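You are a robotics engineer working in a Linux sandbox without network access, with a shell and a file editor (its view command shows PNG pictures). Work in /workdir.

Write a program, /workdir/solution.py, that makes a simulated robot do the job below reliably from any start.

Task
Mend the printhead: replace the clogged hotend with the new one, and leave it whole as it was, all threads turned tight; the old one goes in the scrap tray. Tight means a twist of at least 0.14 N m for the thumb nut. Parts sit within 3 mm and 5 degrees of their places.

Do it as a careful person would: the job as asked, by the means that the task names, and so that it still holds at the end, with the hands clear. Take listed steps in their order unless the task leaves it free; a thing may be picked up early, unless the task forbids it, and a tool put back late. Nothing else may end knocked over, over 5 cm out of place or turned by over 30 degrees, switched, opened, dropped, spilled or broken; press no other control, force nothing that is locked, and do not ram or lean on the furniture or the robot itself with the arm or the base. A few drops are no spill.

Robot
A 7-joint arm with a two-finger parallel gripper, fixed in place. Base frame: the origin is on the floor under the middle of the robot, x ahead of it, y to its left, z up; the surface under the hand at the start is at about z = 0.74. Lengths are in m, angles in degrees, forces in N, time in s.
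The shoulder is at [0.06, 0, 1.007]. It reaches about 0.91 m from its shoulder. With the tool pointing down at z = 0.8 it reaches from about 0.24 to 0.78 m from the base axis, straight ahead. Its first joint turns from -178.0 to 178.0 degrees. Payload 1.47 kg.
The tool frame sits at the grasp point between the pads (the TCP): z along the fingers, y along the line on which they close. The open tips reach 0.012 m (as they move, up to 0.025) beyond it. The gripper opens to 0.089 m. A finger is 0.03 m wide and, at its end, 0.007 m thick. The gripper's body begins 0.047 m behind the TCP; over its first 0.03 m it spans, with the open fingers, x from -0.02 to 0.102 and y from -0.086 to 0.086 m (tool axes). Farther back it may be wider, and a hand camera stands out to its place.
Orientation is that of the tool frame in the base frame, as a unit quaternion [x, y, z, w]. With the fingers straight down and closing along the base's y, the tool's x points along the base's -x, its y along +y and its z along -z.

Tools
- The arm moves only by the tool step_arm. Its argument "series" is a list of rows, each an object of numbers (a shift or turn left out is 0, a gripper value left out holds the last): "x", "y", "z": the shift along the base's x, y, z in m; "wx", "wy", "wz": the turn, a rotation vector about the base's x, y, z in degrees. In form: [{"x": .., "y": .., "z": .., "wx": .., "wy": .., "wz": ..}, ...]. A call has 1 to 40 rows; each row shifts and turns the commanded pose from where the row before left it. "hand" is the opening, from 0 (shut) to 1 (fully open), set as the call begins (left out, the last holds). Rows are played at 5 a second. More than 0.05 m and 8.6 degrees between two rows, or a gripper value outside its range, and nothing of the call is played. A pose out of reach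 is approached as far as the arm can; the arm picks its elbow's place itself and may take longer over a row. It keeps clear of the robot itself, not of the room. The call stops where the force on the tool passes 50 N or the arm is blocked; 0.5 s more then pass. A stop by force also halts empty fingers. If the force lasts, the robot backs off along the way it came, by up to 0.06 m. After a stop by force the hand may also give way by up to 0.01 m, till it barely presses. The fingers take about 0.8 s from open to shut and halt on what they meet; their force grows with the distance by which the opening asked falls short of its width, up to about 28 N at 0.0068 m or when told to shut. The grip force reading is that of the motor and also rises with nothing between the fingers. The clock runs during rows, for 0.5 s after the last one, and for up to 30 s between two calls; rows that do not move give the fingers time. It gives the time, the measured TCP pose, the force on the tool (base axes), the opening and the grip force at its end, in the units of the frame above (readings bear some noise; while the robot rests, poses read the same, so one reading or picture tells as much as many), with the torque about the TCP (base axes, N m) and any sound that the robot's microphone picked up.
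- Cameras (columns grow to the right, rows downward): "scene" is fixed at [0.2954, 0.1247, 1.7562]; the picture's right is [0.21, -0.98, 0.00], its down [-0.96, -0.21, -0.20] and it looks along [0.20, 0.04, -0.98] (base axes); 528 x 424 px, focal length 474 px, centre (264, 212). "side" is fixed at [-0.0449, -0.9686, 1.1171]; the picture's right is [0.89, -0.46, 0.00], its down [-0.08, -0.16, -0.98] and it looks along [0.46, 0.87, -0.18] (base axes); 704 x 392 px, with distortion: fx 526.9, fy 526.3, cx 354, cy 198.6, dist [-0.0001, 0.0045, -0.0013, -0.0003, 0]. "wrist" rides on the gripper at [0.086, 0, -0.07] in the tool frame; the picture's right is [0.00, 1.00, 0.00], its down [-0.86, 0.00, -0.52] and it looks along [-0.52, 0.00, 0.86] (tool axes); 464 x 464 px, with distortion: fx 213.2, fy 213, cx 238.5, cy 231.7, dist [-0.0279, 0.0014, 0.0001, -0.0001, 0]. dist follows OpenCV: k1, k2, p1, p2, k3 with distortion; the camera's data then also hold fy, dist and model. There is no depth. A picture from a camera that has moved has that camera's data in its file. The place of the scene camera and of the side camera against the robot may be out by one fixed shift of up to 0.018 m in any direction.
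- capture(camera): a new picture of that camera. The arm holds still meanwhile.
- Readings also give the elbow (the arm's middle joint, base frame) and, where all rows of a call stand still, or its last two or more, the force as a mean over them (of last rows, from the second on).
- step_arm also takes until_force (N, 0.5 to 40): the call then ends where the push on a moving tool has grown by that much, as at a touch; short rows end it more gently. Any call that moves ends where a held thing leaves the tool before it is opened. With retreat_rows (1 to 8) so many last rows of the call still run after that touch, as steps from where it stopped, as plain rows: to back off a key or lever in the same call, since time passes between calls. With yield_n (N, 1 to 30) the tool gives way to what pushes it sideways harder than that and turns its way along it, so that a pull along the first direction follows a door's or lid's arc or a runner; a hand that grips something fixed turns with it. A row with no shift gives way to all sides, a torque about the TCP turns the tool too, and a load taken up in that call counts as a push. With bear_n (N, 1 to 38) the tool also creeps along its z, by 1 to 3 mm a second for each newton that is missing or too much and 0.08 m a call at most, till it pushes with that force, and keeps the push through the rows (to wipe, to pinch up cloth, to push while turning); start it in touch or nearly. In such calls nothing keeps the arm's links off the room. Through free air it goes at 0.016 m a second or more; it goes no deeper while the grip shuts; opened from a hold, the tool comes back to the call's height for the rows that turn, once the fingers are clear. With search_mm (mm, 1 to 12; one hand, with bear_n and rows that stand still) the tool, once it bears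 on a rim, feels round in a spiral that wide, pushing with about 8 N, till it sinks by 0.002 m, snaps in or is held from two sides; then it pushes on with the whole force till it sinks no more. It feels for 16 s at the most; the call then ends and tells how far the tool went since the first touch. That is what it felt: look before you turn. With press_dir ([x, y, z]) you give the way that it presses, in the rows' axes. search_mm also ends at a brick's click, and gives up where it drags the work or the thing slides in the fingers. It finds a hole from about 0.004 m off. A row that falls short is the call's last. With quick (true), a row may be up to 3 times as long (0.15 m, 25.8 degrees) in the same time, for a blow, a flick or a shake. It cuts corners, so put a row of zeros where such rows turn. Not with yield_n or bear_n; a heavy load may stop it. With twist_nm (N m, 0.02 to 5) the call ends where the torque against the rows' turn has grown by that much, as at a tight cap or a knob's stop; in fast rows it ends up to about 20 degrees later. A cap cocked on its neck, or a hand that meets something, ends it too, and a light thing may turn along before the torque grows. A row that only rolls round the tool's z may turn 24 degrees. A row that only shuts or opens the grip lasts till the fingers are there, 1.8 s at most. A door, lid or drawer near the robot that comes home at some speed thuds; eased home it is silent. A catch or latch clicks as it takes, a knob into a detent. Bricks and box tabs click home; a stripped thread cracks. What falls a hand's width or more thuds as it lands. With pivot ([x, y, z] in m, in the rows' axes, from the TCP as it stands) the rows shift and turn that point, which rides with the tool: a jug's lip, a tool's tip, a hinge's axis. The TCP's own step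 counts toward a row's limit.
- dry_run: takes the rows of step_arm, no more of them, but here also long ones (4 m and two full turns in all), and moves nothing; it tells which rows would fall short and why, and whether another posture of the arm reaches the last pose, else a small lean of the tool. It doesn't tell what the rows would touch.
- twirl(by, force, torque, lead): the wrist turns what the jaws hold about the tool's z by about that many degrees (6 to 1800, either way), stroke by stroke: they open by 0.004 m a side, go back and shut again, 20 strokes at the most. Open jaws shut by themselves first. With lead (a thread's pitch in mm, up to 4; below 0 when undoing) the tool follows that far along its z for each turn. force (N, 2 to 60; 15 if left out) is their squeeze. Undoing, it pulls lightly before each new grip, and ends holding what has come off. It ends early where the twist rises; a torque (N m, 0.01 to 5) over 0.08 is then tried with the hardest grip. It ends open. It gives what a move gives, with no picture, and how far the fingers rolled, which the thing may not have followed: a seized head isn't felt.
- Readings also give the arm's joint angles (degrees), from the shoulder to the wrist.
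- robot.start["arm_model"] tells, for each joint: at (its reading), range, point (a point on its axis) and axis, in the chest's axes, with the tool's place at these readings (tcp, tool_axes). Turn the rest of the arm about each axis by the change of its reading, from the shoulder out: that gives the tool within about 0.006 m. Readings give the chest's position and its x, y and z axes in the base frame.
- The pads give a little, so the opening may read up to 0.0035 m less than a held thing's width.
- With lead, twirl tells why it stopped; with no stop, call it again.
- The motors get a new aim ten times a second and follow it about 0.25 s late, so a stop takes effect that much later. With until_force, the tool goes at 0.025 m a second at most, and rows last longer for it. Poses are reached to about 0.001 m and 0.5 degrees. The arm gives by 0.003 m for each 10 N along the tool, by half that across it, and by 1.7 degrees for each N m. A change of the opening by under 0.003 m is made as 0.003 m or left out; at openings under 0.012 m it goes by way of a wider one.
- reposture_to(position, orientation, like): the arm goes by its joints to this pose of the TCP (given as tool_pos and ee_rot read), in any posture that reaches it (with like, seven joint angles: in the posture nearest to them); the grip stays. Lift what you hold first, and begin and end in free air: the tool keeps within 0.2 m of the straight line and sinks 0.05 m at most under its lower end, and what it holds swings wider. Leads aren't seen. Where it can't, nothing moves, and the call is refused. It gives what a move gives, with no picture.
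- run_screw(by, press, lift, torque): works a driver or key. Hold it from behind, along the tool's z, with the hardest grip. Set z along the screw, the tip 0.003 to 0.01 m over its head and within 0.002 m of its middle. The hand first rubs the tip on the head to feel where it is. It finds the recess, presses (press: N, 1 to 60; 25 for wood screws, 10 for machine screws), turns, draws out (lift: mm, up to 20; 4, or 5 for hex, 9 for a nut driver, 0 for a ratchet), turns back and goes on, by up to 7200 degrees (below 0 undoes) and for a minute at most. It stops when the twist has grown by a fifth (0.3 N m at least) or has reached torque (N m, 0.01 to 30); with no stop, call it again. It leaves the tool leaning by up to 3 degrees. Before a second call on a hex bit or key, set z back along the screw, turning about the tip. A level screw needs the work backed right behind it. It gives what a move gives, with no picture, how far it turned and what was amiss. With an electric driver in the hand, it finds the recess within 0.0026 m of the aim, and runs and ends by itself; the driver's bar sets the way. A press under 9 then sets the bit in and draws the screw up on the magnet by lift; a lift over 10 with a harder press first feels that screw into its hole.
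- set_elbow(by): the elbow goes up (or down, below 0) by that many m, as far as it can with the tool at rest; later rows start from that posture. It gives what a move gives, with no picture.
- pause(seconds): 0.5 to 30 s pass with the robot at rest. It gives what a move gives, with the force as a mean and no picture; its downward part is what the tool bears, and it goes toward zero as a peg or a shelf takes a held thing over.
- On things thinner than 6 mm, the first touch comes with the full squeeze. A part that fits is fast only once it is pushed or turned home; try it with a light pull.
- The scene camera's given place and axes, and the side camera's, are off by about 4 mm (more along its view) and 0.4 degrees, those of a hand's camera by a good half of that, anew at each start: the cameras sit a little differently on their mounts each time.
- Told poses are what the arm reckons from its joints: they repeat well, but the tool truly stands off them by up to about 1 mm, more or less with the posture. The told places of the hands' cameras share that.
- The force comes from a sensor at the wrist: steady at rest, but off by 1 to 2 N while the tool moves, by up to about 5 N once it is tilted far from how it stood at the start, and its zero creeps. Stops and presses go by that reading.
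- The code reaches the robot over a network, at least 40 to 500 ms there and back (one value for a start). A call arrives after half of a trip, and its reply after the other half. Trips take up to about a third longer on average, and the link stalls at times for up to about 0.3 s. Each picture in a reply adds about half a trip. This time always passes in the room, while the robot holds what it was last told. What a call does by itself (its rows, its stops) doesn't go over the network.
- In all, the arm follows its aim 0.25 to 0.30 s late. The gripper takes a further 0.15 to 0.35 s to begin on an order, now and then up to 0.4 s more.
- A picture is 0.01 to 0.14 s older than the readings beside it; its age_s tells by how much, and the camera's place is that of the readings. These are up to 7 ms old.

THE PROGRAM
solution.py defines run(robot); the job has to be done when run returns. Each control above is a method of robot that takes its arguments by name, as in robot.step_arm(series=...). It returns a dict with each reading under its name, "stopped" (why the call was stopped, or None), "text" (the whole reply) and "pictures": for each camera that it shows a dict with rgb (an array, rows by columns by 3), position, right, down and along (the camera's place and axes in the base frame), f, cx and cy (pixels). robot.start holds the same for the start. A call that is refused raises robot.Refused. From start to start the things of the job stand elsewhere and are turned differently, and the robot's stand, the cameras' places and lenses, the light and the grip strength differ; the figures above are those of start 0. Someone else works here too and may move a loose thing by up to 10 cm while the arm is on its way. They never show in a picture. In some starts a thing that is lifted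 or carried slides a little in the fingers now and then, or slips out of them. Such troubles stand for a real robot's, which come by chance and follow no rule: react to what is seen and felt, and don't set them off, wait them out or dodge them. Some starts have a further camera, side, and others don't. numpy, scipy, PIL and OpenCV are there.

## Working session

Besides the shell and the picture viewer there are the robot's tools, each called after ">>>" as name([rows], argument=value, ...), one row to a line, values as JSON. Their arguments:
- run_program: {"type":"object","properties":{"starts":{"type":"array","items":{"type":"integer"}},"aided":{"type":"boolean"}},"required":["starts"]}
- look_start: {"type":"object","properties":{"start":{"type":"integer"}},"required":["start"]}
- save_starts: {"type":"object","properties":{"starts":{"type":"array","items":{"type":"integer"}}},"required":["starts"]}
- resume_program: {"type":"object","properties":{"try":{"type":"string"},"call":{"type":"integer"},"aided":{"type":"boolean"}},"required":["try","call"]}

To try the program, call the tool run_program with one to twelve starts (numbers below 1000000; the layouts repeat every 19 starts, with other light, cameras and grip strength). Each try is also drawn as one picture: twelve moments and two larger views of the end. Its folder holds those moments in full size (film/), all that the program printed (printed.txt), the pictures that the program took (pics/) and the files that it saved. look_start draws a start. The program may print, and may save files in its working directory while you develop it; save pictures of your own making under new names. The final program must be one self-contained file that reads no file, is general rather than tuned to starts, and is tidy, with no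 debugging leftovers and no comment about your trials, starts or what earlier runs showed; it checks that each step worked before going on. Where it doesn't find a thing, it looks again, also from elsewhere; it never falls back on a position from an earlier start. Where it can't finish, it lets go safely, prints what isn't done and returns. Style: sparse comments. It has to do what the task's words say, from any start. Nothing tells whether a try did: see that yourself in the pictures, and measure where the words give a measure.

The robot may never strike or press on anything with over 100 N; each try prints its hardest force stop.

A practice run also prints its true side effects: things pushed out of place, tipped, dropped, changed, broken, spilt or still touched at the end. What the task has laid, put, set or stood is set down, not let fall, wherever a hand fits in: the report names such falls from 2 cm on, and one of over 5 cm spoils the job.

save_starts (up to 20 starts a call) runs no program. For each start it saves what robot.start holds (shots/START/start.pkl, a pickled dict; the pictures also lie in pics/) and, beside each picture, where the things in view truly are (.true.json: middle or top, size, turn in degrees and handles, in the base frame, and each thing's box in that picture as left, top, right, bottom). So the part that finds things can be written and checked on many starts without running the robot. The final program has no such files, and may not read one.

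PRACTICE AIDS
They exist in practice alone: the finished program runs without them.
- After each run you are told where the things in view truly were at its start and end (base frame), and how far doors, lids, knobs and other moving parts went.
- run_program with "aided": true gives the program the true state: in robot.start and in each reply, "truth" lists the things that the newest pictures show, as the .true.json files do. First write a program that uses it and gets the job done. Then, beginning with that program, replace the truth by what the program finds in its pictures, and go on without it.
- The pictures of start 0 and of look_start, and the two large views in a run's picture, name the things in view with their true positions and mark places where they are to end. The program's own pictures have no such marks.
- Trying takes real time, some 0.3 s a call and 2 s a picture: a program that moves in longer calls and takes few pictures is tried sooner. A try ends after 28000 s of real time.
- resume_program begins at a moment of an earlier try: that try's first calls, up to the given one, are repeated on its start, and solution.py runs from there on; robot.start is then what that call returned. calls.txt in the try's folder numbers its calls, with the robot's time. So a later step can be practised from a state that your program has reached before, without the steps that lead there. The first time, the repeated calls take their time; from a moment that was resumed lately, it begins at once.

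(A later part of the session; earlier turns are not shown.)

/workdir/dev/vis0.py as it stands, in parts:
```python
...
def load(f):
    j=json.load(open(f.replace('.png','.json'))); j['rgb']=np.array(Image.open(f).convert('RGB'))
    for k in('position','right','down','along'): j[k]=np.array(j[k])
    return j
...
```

View /workdir/pics/v.png

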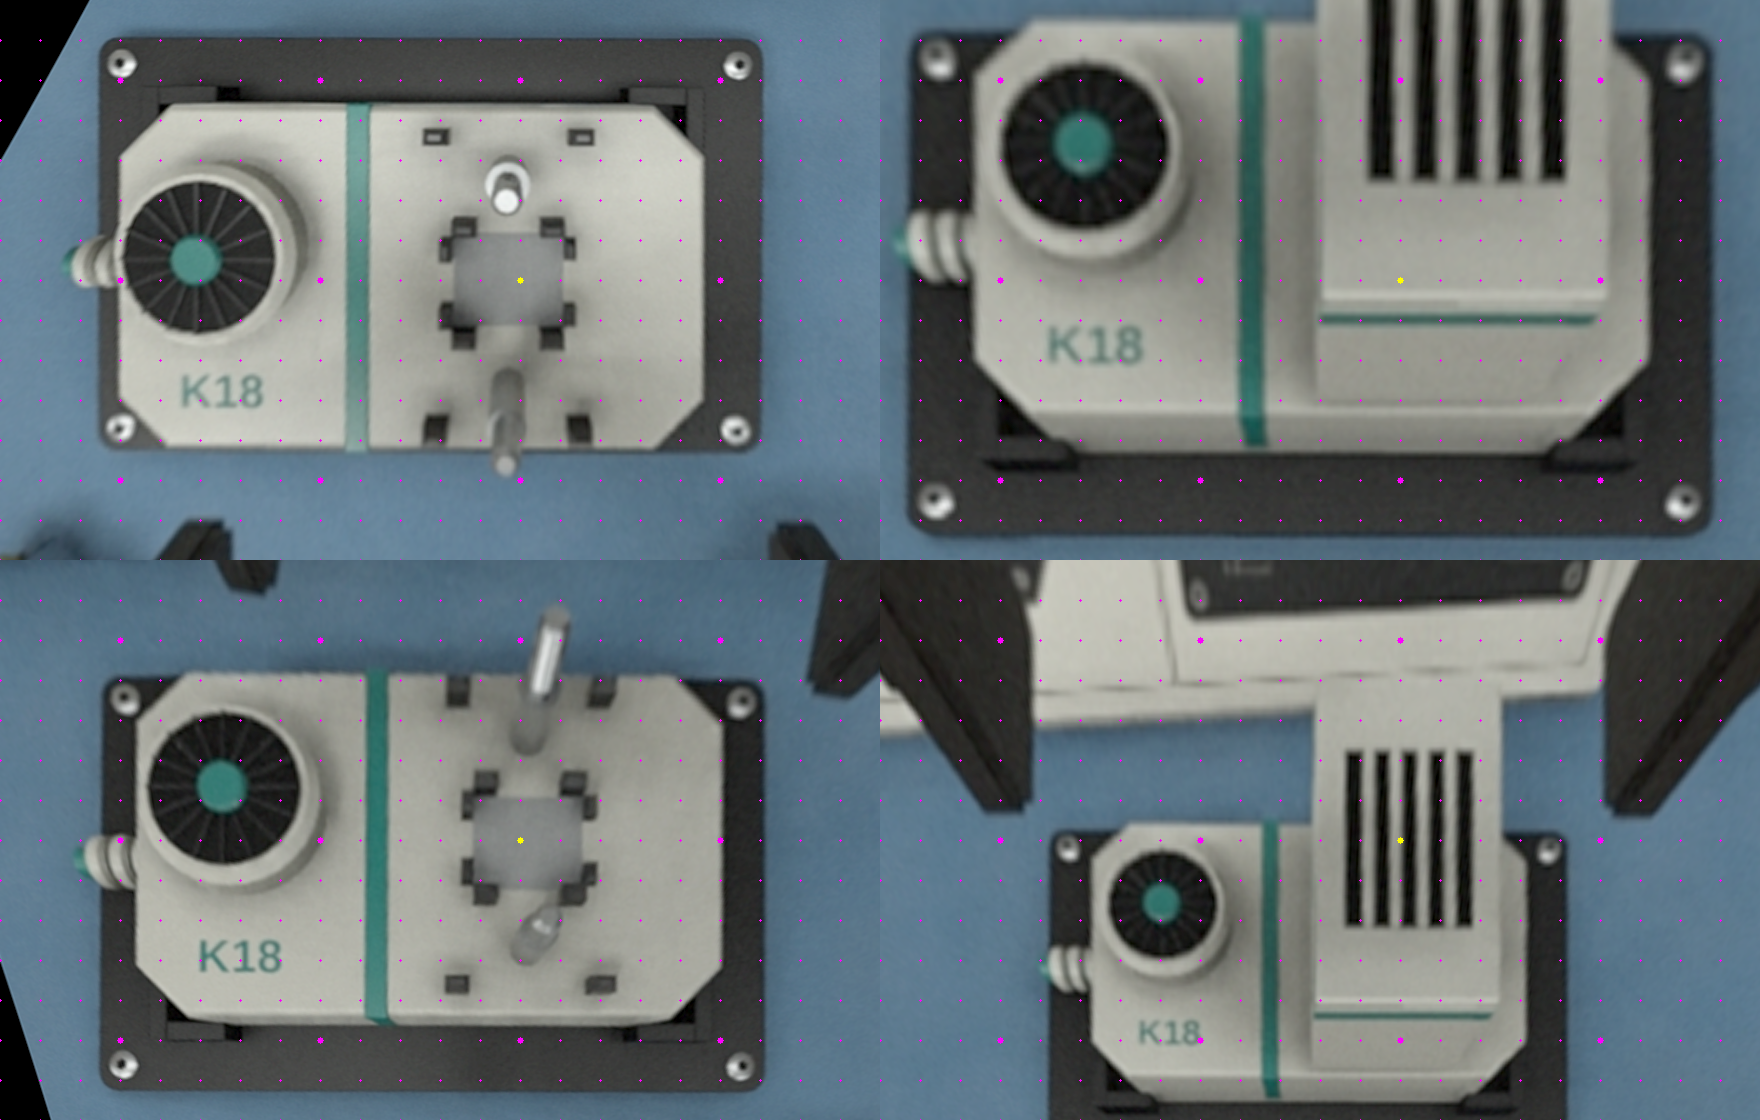

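```bash
cd /workdir; cat > dev/p1_vision.py <<'EOF'
"""Replace the printhead's clogged hotend: cover, nut and bar off, swap, and back together."""
import cv2
import numpy as np
from scipy.spatial.transform import Rotation

MM = 0.001
X, Y, Z = np.eye(3)


class Trouble(Exception):
    """A step did not work."""


# ---------------------------------------------------------------- geometry

def pose(p=(0, 0, 0), yaw=0.0):
    T = spin(Z, yaw)
    T[:3, 3] = p
    return T


def spin(axis, degrees):
    T = np.eye(4)
    T[:3, :3] = cv2.Rodrigues(np.radians(degrees) * np.asarray(axis, float))[0]
    return T


def shifted(T, by):
    return pose(by) @ T


def nudged(T, step):
    """T shifted by step[:3] and turned about its own origin by step[3:] (radians), in outer axes."""
    N = T.copy()
    N[:3, :3] = cv2.Rodrigues(np.asarray(step[3:6], float))[0] @ T[:3, :3]
    N[:3, 3] += step[:3]
    return N


def inverse(T):
    return np.linalg.inv(T)


def carry(T, points):
    return np.asarray(points, float) @ T[:3, :3].T + T[:3, 3]


def yaw_of(T):
    return np.degrees(np.arctan2(T[1, 0], T[0, 0]))


def tilt_of(T):
    return np.degrees(np.arccos(np.clip(T[2, 2], -1, 1)))


def wrap(degrees):
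    return (degrees + 180) % 360 - 180


def turn_between(A, B):
    return np.degrees(Rotation.from_matrix(B[:3, :3] @ A[:3, :3].T).as_rotvec())


def gap(A, B):
    return np.linalg.norm(A[:3, 3] - B[:3, 3])


def rectangle(x0, x1, y0, y1):
    return np.array([[x0, y0], [x1, y0], [x1, y1], [x0, y1]], float)


def circle(x, y, r, n=16):
    a = np.arange(n) * 2 * np.pi / n
    return np.stack([x + r * np.cos(a), y + r * np.sin(a)], 1)


# ---------------------------------------------------------------- models (mm)

class Model:
    """Boxes that a thing fills, and points on its edges with the tone seen inside each."""

    def __init__(self):
        self.boxes = np.zeros((0, 2, 3))
        self.point, self.along, self.out, self.face_a, self.face_b = (np.zeros((0, 3)) for _ in range(5))
        self.tone = np.zeros(0, 'U6')
        self.crease = np.zeros(0, bool)

    def box(self, x0, x1, y0, y1, z0, z1):
        self.boxes = np.concatenate([self.boxes, MM * np.array([[[x0, y0, z0], [x1, y1, z1]]], float)])

    def edge(self, a, b, out, face_a, face_b, tone, crease=False, inset=1.0, step=2.0):
        a, b = np.asarray(a, float), np.asarray(b, float)
        length = np.linalg.norm(b - a)
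        along = (b - a) / length
        n = max(1, int(round((length - 2 * inset) / step)))
        s = inset + (np.arange(n) + 0.5) * (length - 2 * inset) / n
        self.point = np.concatenate([self.point, MM * (a + s[:, None] * along)])
        for name, value in (('along', along), ('out', out), ('face_a', face_a), ('face_b', face_b)):
            setattr(self, name, np.concatenate([getattr(self, name), np.tile(value, (n, 1))]))
        self.tone = np.concatenate([self.tone, [tone] * n])
        self.crease = np.concatenate([self.crease, [crease] * n])

    @staticmethod
    def sides(outline):
        for a, b in zip(outline, np.roll(outline, -1, 0)):
            yield a, b, np.array([b[1] - a[1], a[0] - b[0], 0]) / np.linalg.norm(b - a)

    def mark(self, outline, z, tone, face=Z, **spacing):
        for a, b, out in self.sides(outline):
            self.edge([*a, z], [*b, z], out, face, face, tone, **spacing)

    def prism(self, outline, z0, z1, tone, crease=False, **spacing):
        sides = list(self.sides(outline))
        for (a, b, out), (_, _, following) in zip(sides, sides[1:] + sides[:1]):
            self.edge([*a, z1], [*b, z1], out + Z, out, Z, tone, crease, **spacing)
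            self.edge([*a, z0], [*b, z0], out - Z, out, -Z, tone, crease, **spacing)
            if z1 - z0 > 5:
                self.edge([*b, z0], [*b, z1], out + following, out, following, tone, crease, **spacing)

    def corners(self):
        pick = np.array([[i, j, k] for i in (0, 1) for j in (0, 1) for k in (0, 1)])
        return self.boxes[:, pick, [0, 1, 2]].reshape(-1, 3)


def head_model():
    """Origin on the table under the hotend's seat; x to the nozzle, y to the threaded stud."""
    m = Model()
    m.box(-124, 76, -62, 62, 0, 4)
    m.box(-97, 49, -43, 43, 4, 30)
    m.box(-103, 55, -49, 49, 4, 12)
    m.box(-118, -97, -9, 9, 8, 26)
    m.box(-93, -49, -14, 30, 30, 38)
    m.box(-4.5, 4.5, 21.5, 30.5, 30, 62)
    m.box(-4, 4, -30, -22, 30, 56)
    m.prism(rectangle(-124, 76, -62, 62), 0, 4, 'dark', inset=9, step=5)
    body = np.array([[-84, -43], [36, -43], [49, -30], [49, 30], [36, 43], [-84, 43], [-97, 30], [-97, -30]], float)
    for a, b, out in m.sides(body):
        m.edge([*a, 30], [*b, 30], out + Z, out, Z, 'light', inset=2, step=3)
    for x, out in ((-41, -X), (-35, X)):
        m.edge([x, -41, 30], [x, 41, 30], out, Z, Z, 'teal')
    m.mark(circle(-71, 8, 18, 32), 38, 'dark', inset=0, step=4)
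    m.mark(circle(-71, 8, 6, 12), 38, 'light', inset=0, step=4)
    return m


def cover_model():
    m = Model()
    m.box(-23, 23, -40, 40, -21.7, 21.7)
    m.prism(rectangle(-23, 23, -40, 40), -21.7, 21.7, 'any', step=3)
    for i in range(-2, 3):
        m.mark(rectangle(7 * i - 1.8, 7 * i + 1.8, -22, 22), 21.7, 'dark', inset=0.9, step=3)
    return m


def nut_model():
    m = Model()
    m.box(-10, 10, -10, 10, -7, 7)
    m.prism(circle(0, 0, 10, 24), -7, 7, 'dark', inset=0, step=1.5)
    return m


def bar_model():
    m = Model()
    m.box(-7, 7, -34, 34, -4, 4)
    m.prism(rectangle(-7, 7, -34, 34), -4, 4, 'red', crease=True, inset=2, step=1.5)
    return m


def hotend_model():
    """Origin in the middle of the heatsink; x to the nozzle."""
    m = Model()
    m.box(-13, 13, -11, 11, -8, 8)
    m.box(16, 28, -8, 8, -6.5, 6.5)
    m.box(28, 35.4, -3, 3, -3, 3)
    m.prism(rectangle(-13, 13, -11, 11), -8, 8, 'blue', step=1.5)
    m.prism(rectangle(16, 28, -8, 8), -6.5, 6.5, 'any', crease=True, step=1.5)
    return m


def tip_reach(width):
    """How far the fingertips stand beyond the TCP at this opening."""
    return np.interp(width, [0, 0.02, 0.03, 0.046, 0.06, 0.07, 0.089], [0.0245, 0.0253, 0.025, 0.0235, 0.021, 0.0188, 0.0123])


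def hand_model(width):
    m = Model()
    half, tip = width / 2 / MM, tip_reach(width) / MM
    for s in (-1, 1):
        m.box(-15, 15, *sorted((s * half, s * (half + 7))), tip - 8, tip)
        m.box(-15, 15, *sorted((s * half, s * (half + 13))), tip - 38, tip - 8)
        m.box(-16, 16, *sorted((s * (half + 2), s * (half + 26))), tip - 58, tip - 36)
        m.box(-18, 18, *sorted((s * 10, s * (half + 44))), -60, tip - 56)
    m.box(-40, 40, -65, 65, -200, -50)
    return m


# ---------------------------------------------------------------- pictures

class Picture:
    """A camera picture; for the hand's camera also the tool pose and the fingers that hide part of it."""

    def __init__(self, data, tool=None, width=None):
        self.rgb = cv2.GaussianBlur(data['rgb'].astype(np.float32), (0, 0), 0.6)
        self.told = np.eye(4)
        self.told[:3] = np.column_stack([data['right'], data['down'], data['along'], data['position']])
        self.camera = self.told
        self.lens = np.array([[data['f'], 0, data['cx'] - 0.5], [0, data.get('fy', data['f']), data['cy'] - 0.5], [0, 0, 1]])
        self.dist = np.array(data.get('dist', np.zeros(5)), float)
        self.tool = tool
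        self.blockers = [] if tool is None else [(hand_model(width), tool)]
        r, g, b = (np.log(self.rgb[..., i] + 12) for i in range(3))
        light = np.log(self.rgb.mean(2) + 12)
        self.tones = dict(light=light, dark=-light, red=r - g, blue=1.6 * (b - g), teal=g - r)

    def remount(self, mount):
        self.camera = self.told @ mount
        return self

    def project(self, points, camera=None):
        p = carry(inverse(self.camera if camera is None else camera), points)
        depth = np.maximum(p[..., 2], 1e-3)
        x, y = p[..., 0] / depth, p[..., 1] / depth
        r2 = np.minimum(x * x + y * y, 4)
        k1, k2, p1, p2, k3 = self.dist
        radial = 1 + r2 * (k1 + r2 * (k2 + r2 * k3))
        u = x * radial + 2 * p1 * x * y + p2 * (r2 + 2 * x * x)
        v = y * radial + p1 * (r2 + 2 * y * y) + 2 * p2 * x * y
        return np.stack([u, v], -1) * self.lens.diagonal()[:2] + self.lens[:2, 2]

    def on_plane(self, pixels, z):
        flat = cv2.undistortPoints(np.asarray(pixels, float).reshape(-1, 1, 2), self.lens, self.dist).reshape(-1, 2)
        rays = np.column_stack([flat, np.ones(len(flat))]) @ self.camera[:3, :3].T
        eye = self.camera[:3, 3]
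        return eye + rays * ((z - eye[2]) / np.minimum(rays[:, 2], -1e-3))[:, None]

    def inside(self, pixels, margin=0):
        h, w = self.rgb.shape[:2]
        return np.all((pixels >= margin) & (pixels <= np.array([w, h]) - 1 - margin), -1)

    def hidden(self, points, things, grow):
        """Which points lie behind a box of the things, the boxes grown by that much."""
        hit = np.zeros(len(points), bool)
        for model, T in things:
            back = inverse(T)
            start = carry(back, points)[:, None]
            ray = carry(back, self.camera[:3, 3]) - start
            ray[np.abs(ray) < 1e-9] = 1e-9
            a, b = (model.boxes[:, 0] - grow - start) / ray, (model.boxes[:, 1] + grow - start) / ray
            near, far = np.minimum(a, b).max(2), np.maximum(a, b).min(2)
            hit |= ((near < far) & (far > 0) & (near < 1)).any(1)
        return hit


def sample(image, pixels):
    pixels = pixels.astype(np.float32)
    return cv2.remap(image, pixels[..., 0], pixels[..., 1], cv2.INTER_LINEAR, borderMode=cv2.BORDER_REPLICATE)


def find_edges(picture, model, T, reach, others=()):
    """For each visible edge point of the model at T: where the picture shows that edge, within reach pixels."""
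    points = carry(T, model.point)
    eye = carry(inverse(T), picture.camera[:3, 3]) - model.point
    eye /= np.linalg.norm(eye, axis=1, keepdims=True)
    a, b = (eye * model.face_a).sum(1), (eye * model.face_b).sum(1)
    flat = (model.face_a == model.face_b).all(1)
    outline = (a > 0) != (b > 0)
    crease = (np.minimum(a, b) > 0.25) & model.crease
    use = np.flatnonzero((outline | crease | (flat & (a > 0.25))) & picture.inside(picture.project(points), 4))
    lifted = points[use] + 1.5 * MM * eye[use] @ T[:3, :3].T
    use = use[~(picture.hidden(lifted, [(model, T)], -0.3 * MM)
                | picture.hidden(points[use], picture.blockers, 1.0 * MM)
                | picture.hidden(lifted, others, 0.4 * MM))]
    if len(use) == 0:
        return use, np.zeros((0, 2)), np.zeros((0, 2)), np.zeros(0), np.zeros(0)
    at = picture.project(points[use])
    along = picture.project(carry(T, model.point[use] + MM * model.along[use])) - at
    along /= np.linalg.norm(along, axis=1, keepdims=True) + 1e-9
    normal = along[:, ::-1] * [1, -1]
    out = picture.project(carry(T, model.point[use] + MM * model.out[use])) - at
    normal *= np.sign((normal * out).sum(1))[:, None]

    s = np.arange(-reach - 2, reach + 2.01, 0.5)
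    line = at[:, None] + s[None, :, None] * normal[:, None]
    lines = [line + k * along[:, None] for k in (-1.3, 0, 1.3)]
    colour = sum(sample(picture.rgb, q) for q in lines) / 3
    slope = np.linalg.norm(colour[:, 5:-3] - colour[:, 3:-5], axis=2)
    logs = np.log(colour + 12)
    contrast = np.abs(logs[:, 1:-7] - logs[:, 7:-1]).max(2)
    tone = np.where(crease[use] & ~outline[use], 'any', model.tone[use])
    for name in set(tone) - {'any'}:
        rows = tone == name
        profile = sum(sample(picture.tones[name], q[rows]) for q in lines) / 3
        contrast[rows] = profile[:, 1:-7] - profile[:, 7:-1]
    gate = np.clip((contrast - 0.03) / 0.15, 0, 1)
    s = s[4:-4]
    best = np.argmax(np.sqrt(slope) * gate * np.exp(-0.5 * (s / reach) ** 2), 1)
    rows = np.arange(len(use))
    for _ in range(3):
        best = np.clip(best, 1, len(s) - 2)
        best += np.argmax(slope[rows[:, None], best[:, None] + [-1, 0, 1]], 1) - 1
    peaked = (best > 0) & (best < len(s) - 1)
    best = np.clip(best, 1, len(s) - 2)
    left, mid, right = (slope[rows, best + k] for k in (-1, 0, 1))
    offset = s[best] + 0.5 * np.clip(0.5 * (right - left) / np.maximum(2 * mid - left - right, 1e-6), -0.5, 0.5)
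    return use, at + offset[:, None] * normal, normal, offset, gate[rows, best] * peaked


def fit(state, spread, views, reaches=(6, 4, 3, 2, 2)):
    """Edge fit over a vector of unknowns with the prior widths `spread`.

    state(q) gives the camera's mount (or None) and the poses of the things;
    views lists (picture, model, index of its pose, things that hide it).
    Returns the unknowns and the share of edge points that the pictures bear out."""
    spread = np.asarray(spread, float)
    q = np.zeros(len(spread))

    def measure(reach):
        mount, poses = state(q)
        return [find_edges(pic if mount is None else pic.remount(mount), model, poses[i], reach, others)
                for pic, model, i, others in views]

    def errors(values, found):
        mount, poses = state(values)
        return np.concatenate([
            ((pic.project(carry(poses[i], model.point[use]), None if mount is None else pic.told @ mount) - at) * normal).sum(1)
            for (pic, model, i, _), (use, at, normal, _, _) in zip(views, found)])

    for reach in reaches:
        found = measure(reach)
        trust = np.concatenate([f[4] for f in found])
        if trust.sum() < 8:
            return q, 0.0
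        error = errors(q, found)
        slopes = np.stack([errors(q + 1e-5 * d, found) - error for d in np.eye(len(q))], 1) / 1e-5
        step = np.zeros(len(q))
        for scale in (reach / 2, reach / 3, reach / 4, reach / 4):
            weighted = slopes.T * trust / (1 + ((error + slopes @ step) / scale) ** 2)
            step = -np.linalg.solve(weighted @ slopes + np.diag(spread ** -2), weighted @ error + q / spread ** 2)
        q = q + step
    found = measure(2)
    support = np.concatenate([f[4] * np.exp(-0.5 * (f[3] / 0.8) ** 2) for f in found])
    return q, support.sum() / max(len(support), 20)


def fit_pose(pictures, model, T, spread, others=(), **options):
    """The model's pose near T; spread gives the prior widths of shift (m) and turn (degrees) in base axes."""
    spread = np.maximum(np.concatenate([spread[:3], np.radians(spread[3:])]), 1e-6)
    q, support = fit(lambda q: (None, [nudged(T, q)]), spread, [(p, model, 0, others) for p in pictures], **options)
    return nudged(T, q), support
EOF
cat > dev/tools.py <<'EOF'
import json,glob,sys
from PIL import Image
import numpy as np, cv2
CAM_IN_TOOL=None
def rawpic(f):
    j=json.load(open(f.replace('.png','.json'))); j['rgb']=np.array(Image.open(f).convert('RGB')); return j
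def tool_of(j):
    C=np.eye(4); C[:3]=np.column_stack([j['right'],j['down'],j['along'],j['position']])
    M=np.eye(4); M[:3]=np.column_stack([[0,1,0],[-0.8563,0,-0.5165],[-0.5165,0,0.8563],[0.0857,0.0007,-0.0699]])
    return C@np.linalg.inv(M)
def draw(S,pic,items,scale=3,crop=None,boxes=False):
    im=cv2.resize(np.clip(255*(pic.rgb/255)**0.75,0,255).astype(np.uint8),None,fx=scale,fy=scale,interpolation=cv2.INTER_CUBIC)
    f=lambda p:tuple(int(round(v)) for v in (p+0.5)*scale-0.5)
    allp=[]
    for model,T,others in items:
        use,at,n,off,g=S.find_edges(pic,model,T,2,others)
        pr=pic.project(S.carry(T,model.point[use])); allp.append(pr)
        for p,o,gg in zip(pr,off,g): cv2.circle(im,f(p),1,(0,255,0) if gg>0.5 and abs(o)<0.8 else (255,0,255),-1)
    if boxes:
        for m,T in pic.blockers:
            c=pic.project(S.carry(T,m.corners())).reshape(-1,8,2)
            for b in c[:-1]:
                for i in range(8):
                    for k in (1,2,4):
                        if not i&k: cv2.line(im,f(b[i]),f(b[i|k]),(255,255,0),1)
    if crop=='auto':
        c=np.concatenate(allp).mean(0) if len(np.concatenate(allp)) else np.array([232,232]); h=400/scale/2
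        x0=int(np.clip(c[0]-h,0,pic.rgb.shape[1]-2*h)*scale); y0=int(np.clip(c[1]-h,0,pic.rgb.shape[0]-2*h)*scale); return im[y0:y0+400,x0:x0+400]
    if crop: im=im[int(crop[1]*scale):int(crop[3]*scale),int(crop[0]*scale):int(crop[2]*scale)]
    return im
def sheet(ims,cols,out='/workdir/pics/v.png'):
    h=max(i.shape[0] for i in ims); w=max(i.shape[1] for i in ims)
    W=np.zeros((h*((len(ims)+cols-1)//cols),w*min(cols,len(ims)),3),np.uint8)
    for k,i in enumerate(ims): W[(k//cols)*h:(k//cols)*h+i.shape[0],(k%cols)*w:(k%cols)*w+i.shape[1]]=i
    Image.fromarray(W).save(out)
EOF
cat > dev/geo1.py <<'EOF'
import sys; sys.path.insert(0,'/workdir/dev')
import p1_vision as S
from p1_vision import *
from tools import *
def P(run,n,w=0.0888):
    j=rawpic(glob.glob(f'/workdir/runs/{run}*/pics/{n:03d}_wrist.png')[0]); return Picture(j,tool_of(j),w)
head=head_model(); H0=pose([0.59,0.126,0.74],-90)
pics=[P('008',n) for n in (183,185,187,191,193,195,197,199)]
def st(q): return nudged(np.eye(4),q[:6]),[nudged(H0,[q[6],q[7],0,0,0,q[8]])]
q,s=fit(st,[.003]*3+[.007]*3+[.01,.01,.02],[(p,head,0,()) for p in pics],reaches=(8,8,6,4,3,2,2))
MOUNT,(H,)=st(q)
if __name__=='__main__':
    print(q[:3]*1e3,np.degrees(q[3:6]),q[6:8]*1e3,np.degrees(q[8]),s)
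    for p in pics:
        T,s=fit_pose([p],head,H,[.003,.003,0,0,0,1]); print(((T-H)[:3,3]*1e3).round(2),round(yaw_of(T),2),round(s,2))
    sheet([draw(S,pics[3],[(head,H,())],2,(30,60,430,400)),draw(S,P('005',68,0.046).remount(MOUNT),[],2,(30,124,430,464),True)],2)
EOF
python3 dev/geo1.py
```

```text
[ 2.01939282 -0.72313133  1.01958156] [-0.28518335  0.0727722  -0.22117105] [0.42311119 0.10052032] 0.16063678005873097 0.565311536347444
[-0.25  0.44  0.  ] -89.65 0.65
[ 0.04 -0.13 -0.  ] -89.76 0.62
[ 0.2  -0.03  0.  ] -89.79 0.55
[ 0.58 -0.06  0.  ] -89.91 0.62
[-0.01  0.06 -0.  ] -89.89 0.68
[-0.44 -0.27  0.  ] -89.87 0.57
[ 0.01  0.01 -0.  ] -89.92 0.6
[-1.57  0.   -0.  ] -89.94 0.65
```

View /workdir/pics/v.png

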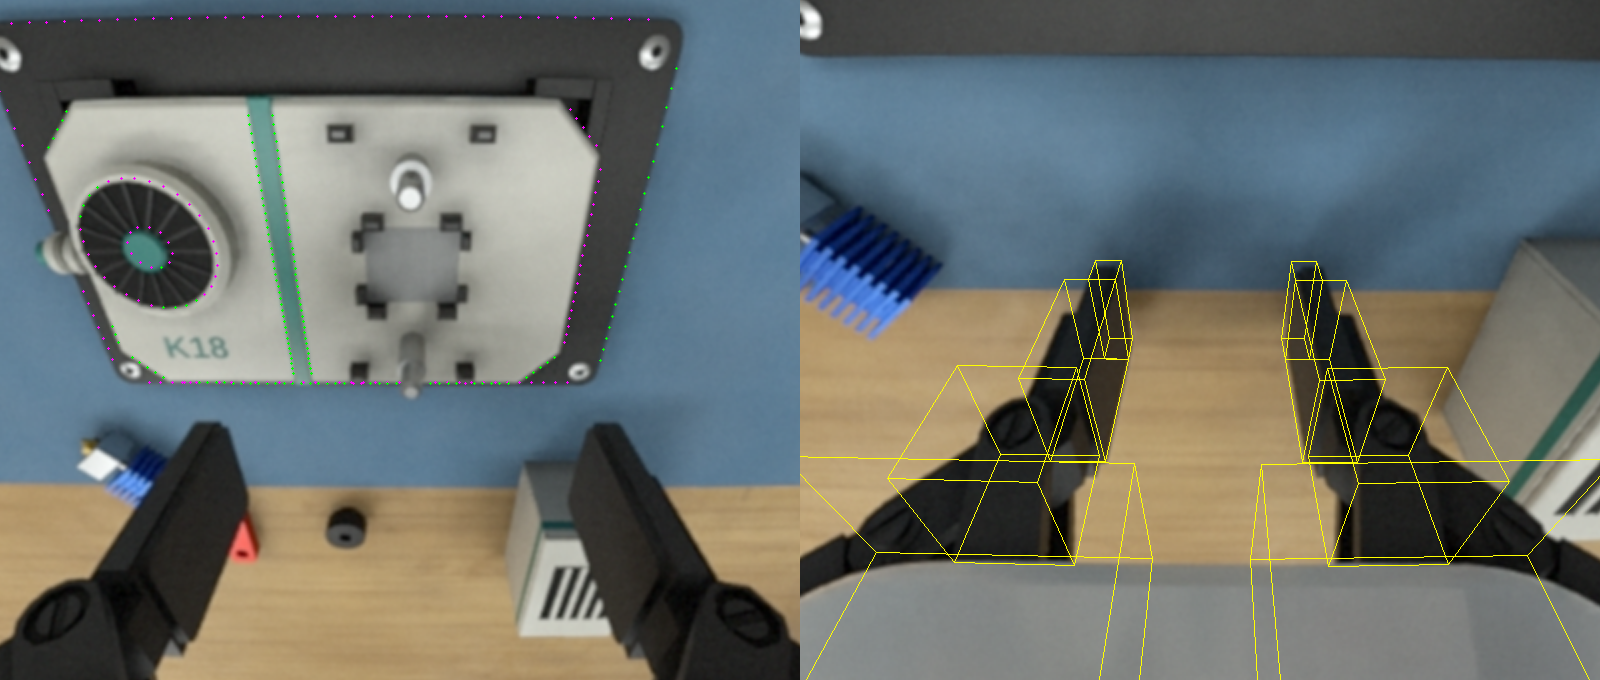

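```bash
cd /workdir; ls; ls dev runs shots | head -80; cat dev/p1_vision.py
```

```text
dev
pics
runs
shots
solution.py
start0
dev:
__pycache__
geo1.py
lib.py
mont.py
p1_vision.py
tools.py
vis0.py

runs:
002_start0
003_start0
004_start0
005_start0
006_start0
007_start0
008_start0
009_start0
010_start0
011_start0
012_start0
013_start0
014_start0
015_start0

shots:
0
1
10
11
12
13
14
15
16
17
18
2
3
4
5
6
7
8
9
"""Replace the printhead's clogged hotend: cover, nut and bar off, swap, and back together."""
import cv2
import numpy as np
from scipy.spatial.transform import Rotation

MM = 0.001
X, Y, Z = np.eye(3)


class Trouble(Exception):
    """A step did not work."""


# ---------------------------------------------------------------- geometry

def pose(p=(0, 0, 0), yaw=0.0):
    T = spin(Z, yaw)
    T[:3, 3] = p
    return T


def spin(axis, degrees):
    T = np.eye(4)
    T[:3, :3] = cv2.Rodrigues(np.radians(degrees) * np.asarray(axis, float))[0]
    return T


def shifted(T, by):
    return pose(by) @ T


def nudged(T, step):
    """T shifted by step[:3] and turned about its own origin by step[3:] (radians), in outer axes."""
    N = T.copy()
    N[:3, :3] = cv2.Rodrigues(np.asarray(step[3:6], float))[0] @ T[:3, :3]
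    N[:3, 3] += step[:3]
    return N


def inverse(T):
    return np.linalg.inv(T)


def carry(T, points):
    return np.asarray(points, float) @ T[:3, :3].T + T[:3, 3]


def yaw_of(T):
    return np.degrees(np.arctan2(T[1, 0], T[0, 0]))


def tilt_of(T):
    return np.degrees(np.arccos(np.clip(T[2, 2], -1, 1)))


def wrap(degrees):
    return (degrees + 180) % 360 - 180


def turn_between(A, B):
    return np.degrees(Rotation.from_matrix(B[:3, :3] @ A[:3, :3].T).as_rotvec())


def gap(A, B):
    return np.linalg.norm(A[:3, 3] - B[:3, 3])


def rectangle(x0, x1, y0, y1):
    return np.array([[x0, y0], [x1, y0], [x1, y1], [x0, y1]], float)


def circle(x, y, r, n=16):
    a = np.arange(n) * 2 * np.pi / n
    return np.stack([x + r * np.cos(a), y + r * np.sin(a)], 1)


# ---------------------------------------------------------------- models (mm)

class Model:
    """Boxes that a thing fills, and points on its edges with the tone seen inside each."""

    def __init__(self):
        self.boxes = np.zeros((0, 2, 3))
        self.point, self.along, self.out, self.face_a, self.face_b = (np.zeros((0, 3)) for _ in range(5))
        self.tone = np.zeros(0, 'U6')
        self.crease = np.zeros(0, bool)

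    def box(self, x0, x1, y0, y1, z0, z1):
        self.boxes = np.concatenate([self.boxes, MM * np.array([[[x0, y0, z0], [x1, y1, z1]]], float)])

    def edge(self, a, b, out, face_a, face_b, tone, crease=False, inset=1.0, step=2.0):
        a, b = np.asarray(a, float), np.asarray(b, float)
        length = np.linalg.norm(b - a)
        along = (b - a) / length
        n = max(1, int(round((length - 2 * inset) / step)))
        s = inset + (np.arange(n) + 0.5) * (length - 2 * inset) / n
        self.point = np.concatenate([self.point, MM * (a + s[:, None] * along)])
        for name, value in (('along', along), ('out', out), ('face_a', face_a), ('face_b', face_b)):
            setattr(self, name, np.concatenate([getattr(self, name), np.tile(value, (n, 1))]))
        self.tone = np.concatenate([self.tone, [tone] * n])
        self.crease = np.concatenate([self.crease, [crease] * n])

    @staticmethod
    def sides(outline):
        for a, b in zip(outline, np.roll(outline, -1, 0)):
            yield a, b, np.array([b[1] - a[1], a[0] - b[0], 0]) / np.linalg.norm(b - a)

    def mark(self, outline, z, tone, face=Z, **spacing):
        for a, b, out in self.sides(outline):
            self.edge([*a, z], [*b, z], out, face, face, tone, **spacing)

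    def prism(self, outline, z0, z1, tone, crease=False, **spacing):
        sides = list(self.sides(outline))
        for (a, b, out), (_, _, following) in zip(sides, sides[1:] + sides[:1]):
            self.edge([*a, z1], [*b, z1], out + Z, out, Z, tone, crease, **spacing)
            self.edge([*a, z0], [*b, z0], out - Z, out, -Z, tone, crease, **spacing)
            if z1 - z0 > 5:
                self.edge([*b, z0], [*b, z1], out + following, out, following, tone, crease, **spacing)

    def corners(self):
        pick = np.array([[i, j, k] for i in (0, 1) for j in (0, 1) for k in (0, 1)])
        return self.boxes[:, pick, [0, 1, 2]].reshape(-1, 3)


def head_model():
    """Origin on the table under the hotend's seat; x to the nozzle, y to the threaded stud."""
    m = Model()
    m.box(-124, 76, -62, 62, 0, 4)
    m.box(-97, 49, -43, 43, 4, 30)
    m.box(-103, 55, -49, 49, 4, 12)
    m.box(-118, -97, -9, 9, 8, 26)
    m.box(-93, -49, -14, 30, 30, 38)
    m.box(-4.5, 4.5, 21.5, 30.5, 30, 62)
    m.box(-4, 4, -30, -22, 30, 56)
    m.prism(rectangle(-124, 76, -62, 62), 0, 4, 'dark', inset=9, step=5)
    body = np.array([[-84, -43], [36, -43], [49, -30], [49, 30], [36, 43], [-84, 43], [-97, 30], [-97, -30]], float)
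    for a, b, out in m.sides(body):
        m.edge([*a, 30], [*b, 30], out + Z, out, Z, 'light', inset=2, step=3)
    for x, out in ((-41, -X), (-35, X)):
        m.edge([x, -41, 30], [x, 41, 30], out, Z, Z, 'teal')
    m.mark(circle(-71, 8, 18, 32), 38, 'dark', inset=0, step=4)
    m.mark(circle(-71, 8, 6, 12), 38, 'light', inset=0, step=4)
    return m


def cover_model():
    m = Model()
    m.box(-23, 23, -40, 40, -21.7, 21.7)
    m.prism(rectangle(-23, 23, -40, 40), -21.7, 21.7, 'any', step=3)
    for i in range(-2, 3):
        m.mark(rectangle(7 * i - 1.8, 7 * i + 1.8, -22, 22), 21.7, 'dark', inset=0.9, step=3)
    return m


def nut_model():
    m = Model()
    m.box(-10, 10, -10, 10, -7, 7)
    m.prism(circle(0, 0, 10, 24), -7, 7, 'dark', inset=0, step=1.5)
    return m


def bar_model():
    m = Model()
    m.box(-7, 7, -34, 34, -4, 4)
    m.prism(rectangle(-7, 7, -34, 34), -4, 4, 'red', crease=True, inset=2, step=1.5)
    return m


def hotend_model():
    """Origin in the middle of the heatsink; x to the nozzle."""
    m = Model()
    m.box(-13, 13, -11, 11, -8, 8)
    m.box(16, 28, -8, 8, -6.5, 6.5)
    m.box(28, 35.4, -3, 3, -3, 3)
    m.prism(rectangle(-13, 13, -11, 11), -8, 8, 'blue', step=1.5)
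    m.prism(rectangle(16, 28, -8, 8), -6.5, 6.5, 'any', crease=True, step=1.5)
    return m


def tip_reach(width):
    """How far the fingertips stand beyond the TCP at this opening."""
    return np.interp(width, [0, 0.02, 0.03, 0.046, 0.06, 0.07, 0.089], [0.0245, 0.0253, 0.025, 0.0235, 0.021, 0.0188, 0.0123])


def hand_model(width):
    m = Model()
    half, tip = width / 2 / MM, tip_reach(width) / MM
    for s in (-1, 1):
        m.box(-15, 15, *sorted((s * half, s * (half + 7))), tip - 8, tip)
        m.box(-15, 15, *sorted((s * half, s * (half + 13))), tip - 38, tip - 8)
        m.box(-16, 16, *sorted((s * (half + 2), s * (half + 26))), tip - 58, tip - 36)
        m.box(-18, 18, *sorted((s * 10, s * (half + 44))), -60, tip - 56)
    m.box(-40, 40, -65, 65, -200, -50)
    return m


# ---------------------------------------------------------------- pictures

class Picture:
    """A camera picture; for the hand's camera also the tool pose and the fingers that hide part of it."""

    def __init__(self, data, tool=None, width=None):
        self.rgb = cv2.GaussianBlur(data['rgb'].astype(np.float32), (0, 0), 0.6)
        self.told = np.eye(4)
        self.told[:3] = np.column_stack([data['right'], data['down'], data['along'], data['position']])
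        self.camera = self.told
        self.lens = np.array([[data['f'], 0, data['cx'] - 0.5], [0, data.get('fy', data['f']), data['cy'] - 0.5], [0, 0, 1]])
        self.dist = np.array(data.get('dist', np.zeros(5)), float)
        self.tool = tool
        self.blockers = [] if tool is None else [(hand_model(width), tool)]
        r, g, b = (np.log(self.rgb[..., i] + 12) for i in range(3))
        light = np.log(self.rgb.mean(2) + 12)
        self.tones = dict(light=light, dark=-light, red=r - g, blue=1.6 * (b - g), teal=g - r)

    def remount(self, mount):
        self.camera = self.told @ mount
        return self

    def project(self, points, camera=None):
        p = carry(inverse(self.camera if camera is None else camera), points)
        depth = np.maximum(p[..., 2], 1e-3)
        x, y = p[..., 0] / depth, p[..., 1] / depth
        r2 = np.minimum(x * x + y * y, 4)
        k1, k2, p1, p2, k3 = self.dist
        radial = 1 + r2 * (k1 + r2 * (k2 + r2 * k3))
        u = x * radial + 2 * p1 * x * y + p2 * (r2 + 2 * x * x)
        v = y * radial + p1 * (r2 + 2 * y * y) + 2 * p2 * x * y
        return np.stack([u, v], -1) * self.lens.diagonal()[:2] + self.lens[:2, 2]

    def on_plane(self, pixels, z):
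        flat = cv2.undistortPoints(np.asarray(pixels, float).reshape(-1, 1, 2), self.lens, self.dist).reshape(-1, 2)
        rays = np.column_stack([flat, np.ones(len(flat))]) @ self.camera[:3, :3].T
        eye = self.camera[:3, 3]
        return eye + rays * ((z - eye[2]) / np.minimum(rays[:, 2], -1e-3))[:, None]

    def inside(self, pixels, margin=0):
        h, w = self.rgb.shape[:2]
        return np.all((pixels >= margin) & (pixels <= np.array([w, h]) - 1 - margin), -1)

    def hidden(self, points, things, grow):
        """Which points lie behind a box of the things, the boxes grown by that much."""
        hit = np.zeros(len(points), bool)
        for model, T in things:
            back = inverse(T)
            start = carry(back, points)[:, None]
            ray = carry(back, self.camera[:3, 3]) - start
            ray[np.abs(ray) < 1e-9] = 1e-9
            a, b = (model.boxes[:, 0] - grow - start) / ray, (model.boxes[:, 1] + grow - start) / ray
            near, far = np.minimum(a, b).max(2), np.maximum(a, b).min(2)
            hit |= ((near < far) & (far > 0) & (near < 1)).any(1)
        return hit


def sample(image, pixels):
    pixels = pixels.astype(np.float32)
    return cv2.remap(image, pixels[..., 0], pixels[..., 1], cv2.INTER_LINEAR, borderMode=cv2.BORDER_REPLICATE)


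def find_edges(picture, model, T, reach, others=()):
    """For each visible edge point of the model at T: where the picture shows that edge, within reach pixels."""
    points = carry(T, model.point)
    eye = carry(inverse(T), picture.camera[:3, 3]) - model.point
    eye /= np.linalg.norm(eye, axis=1, keepdims=True)
    a, b = (eye * model.face_a).sum(1), (eye * model.face_b).sum(1)
    flat = (model.face_a == model.face_b).all(1)
    outline = (a > 0) != (b > 0)
    crease = (np.minimum(a, b) > 0.25) & model.crease
    use = np.flatnonzero((outline | crease | (flat & (a > 0.25))) & picture.inside(picture.project(points), 4))
    lifted = points[use] + 1.5 * MM * eye[use] @ T[:3, :3].T
    use = use[~(picture.hidden(lifted, [(model, T)], -0.3 * MM)
                | picture.hidden(points[use], picture.blockers, 1.0 * MM)
                | picture.hidden(lifted, others, 0.4 * MM))]
    if len(use) == 0:
        return use, np.zeros((0, 2)), np.zeros((0, 2)), np.zeros(0), np.zeros(0)
    at = picture.project(points[use])
    along = picture.project(carry(T, model.point[use] + MM * model.along[use])) - at
    along /= np.linalg.norm(along, axis=1, keepdims=True) + 1e-9
    normal = along[:, ::-1] * [1, -1]
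    out = picture.project(carry(T, model.point[use] + MM * model.out[use])) - at
    normal *= np.sign((normal * out).sum(1))[:, None]

    s = np.arange(-reach - 2, reach + 2.01, 0.5)
    line = at[:, None] + s[None, :, None] * normal[:, None]
    lines = [line + k * along[:, None] for k in (-1.3, 0, 1.3)]
    colour = sum(sample(picture.rgb, q) for q in lines) / 3
    slope = np.linalg.norm(colour[:, 5:-3] - colour[:, 3:-5], axis=2)
    logs = np.log(colour + 12)
    contrast = np.abs(logs[:, 1:-7] - logs[:, 7:-1]).max(2)
    tone = np.where(crease[use] & ~outline[use], 'any', model.tone[use])
    for name in set(tone) - {'any'}:
        rows = tone == name
        profile = sum(sample(picture.tones[name], q[rows]) for q in lines) / 3
        contrast[rows] = profile[:, 1:-7] - profile[:, 7:-1]
    gate = np.clip((contrast - 0.03) / 0.15, 0, 1)
    s = s[4:-4]
    best = np.argmax(np.sqrt(slope) * gate * np.exp(-0.5 * (s / reach) ** 2), 1)
    rows = np.arange(len(use))
    for _ in range(3):
        best = np.clip(best, 1, len(s) - 2)
        best += np.argmax(slope[rows[:, None], best[:, None] + [-1, 0, 1]], 1) - 1
    peaked = (best > 0) & (best < len(s) - 1)
    best = np.clip(best, 1, len(s) - 2)
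    left, mid, right = (slope[rows, best + k] for k in (-1, 0, 1))
    offset = s[best] + 0.5 * np.clip(0.5 * (right - left) / np.maximum(2 * mid - left - right, 1e-6), -0.5, 0.5)
    return use, at + offset[:, None] * normal, normal, offset, gate[rows, best] * peaked


def fit(state, spread, views, reaches=(6, 4, 3, 2, 2)):
    """Edge fit over a vector of unknowns with the prior widths `spread`.

    state(q) gives the camera's mount (or None) and the poses of the things;
    views lists (picture, model, index of its pose, things that hide it).
    Returns the unknowns and the share of edge points that the pictures bear out."""
    spread = np.asarray(spread, float)
    q = np.zeros(len(spread))

    def measure(reach):
        mount, poses = state(q)
        return [find_edges(pic if mount is None else pic.remount(mount), model, poses[i], reach, others)
                for pic, model, i, others in views]

    def errors(values, found):
        mount, poses = state(values)
        return np.concatenate([
            ((pic.project(carry(poses[i], model.point[use]), None if mount is None else pic.told @ mount) - at) * normal).sum(1)
            for (pic, model, i, _), (use, at, normal, _, _) in zip(views, found)])

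    for reach in reaches:
        found = measure(reach)
        trust = np.concatenate([f[4] for f in found])
        if trust.sum() < 8:
            return q, 0.0
        error = errors(q, found)
        slopes = np.stack([errors(q + 1e-5 * d, found) - error for d in np.eye(len(q))], 1) / 1e-5
        step = np.zeros(len(q))
        for scale in (reach / 2, reach / 3, reach / 4, reach / 4):
            weighted = slopes.T * trust / (1 + ((error + slopes @ step) / scale) ** 2)
            step = -np.linalg.solve(weighted @ slopes + np.diag(spread ** -2), weighted @ error + q / spread ** 2)
        q = q + step
    found = measure(2)
    support = np.concatenate([f[4] * np.exp(-0.5 * (f[3] / 0.8) ** 2) for f in found])
    return q, support.sum() / max(len(support), 20)


def fit_pose(pictures, model, T, spread, others=(), **options):
    """The model's pose near T; spread gives the prior widths of shift (m) and turn (degrees) in base axes."""
    spread = np.maximum(np.concatenate([spread[:3], np.radians(spread[3:])]), 1e-6)
    q, support = fit(lambda q: (None, [nudged(T, q)]), spread, [(p, model, 0, others) for p in pictures], **options)
    return nudged(T, q), support
```

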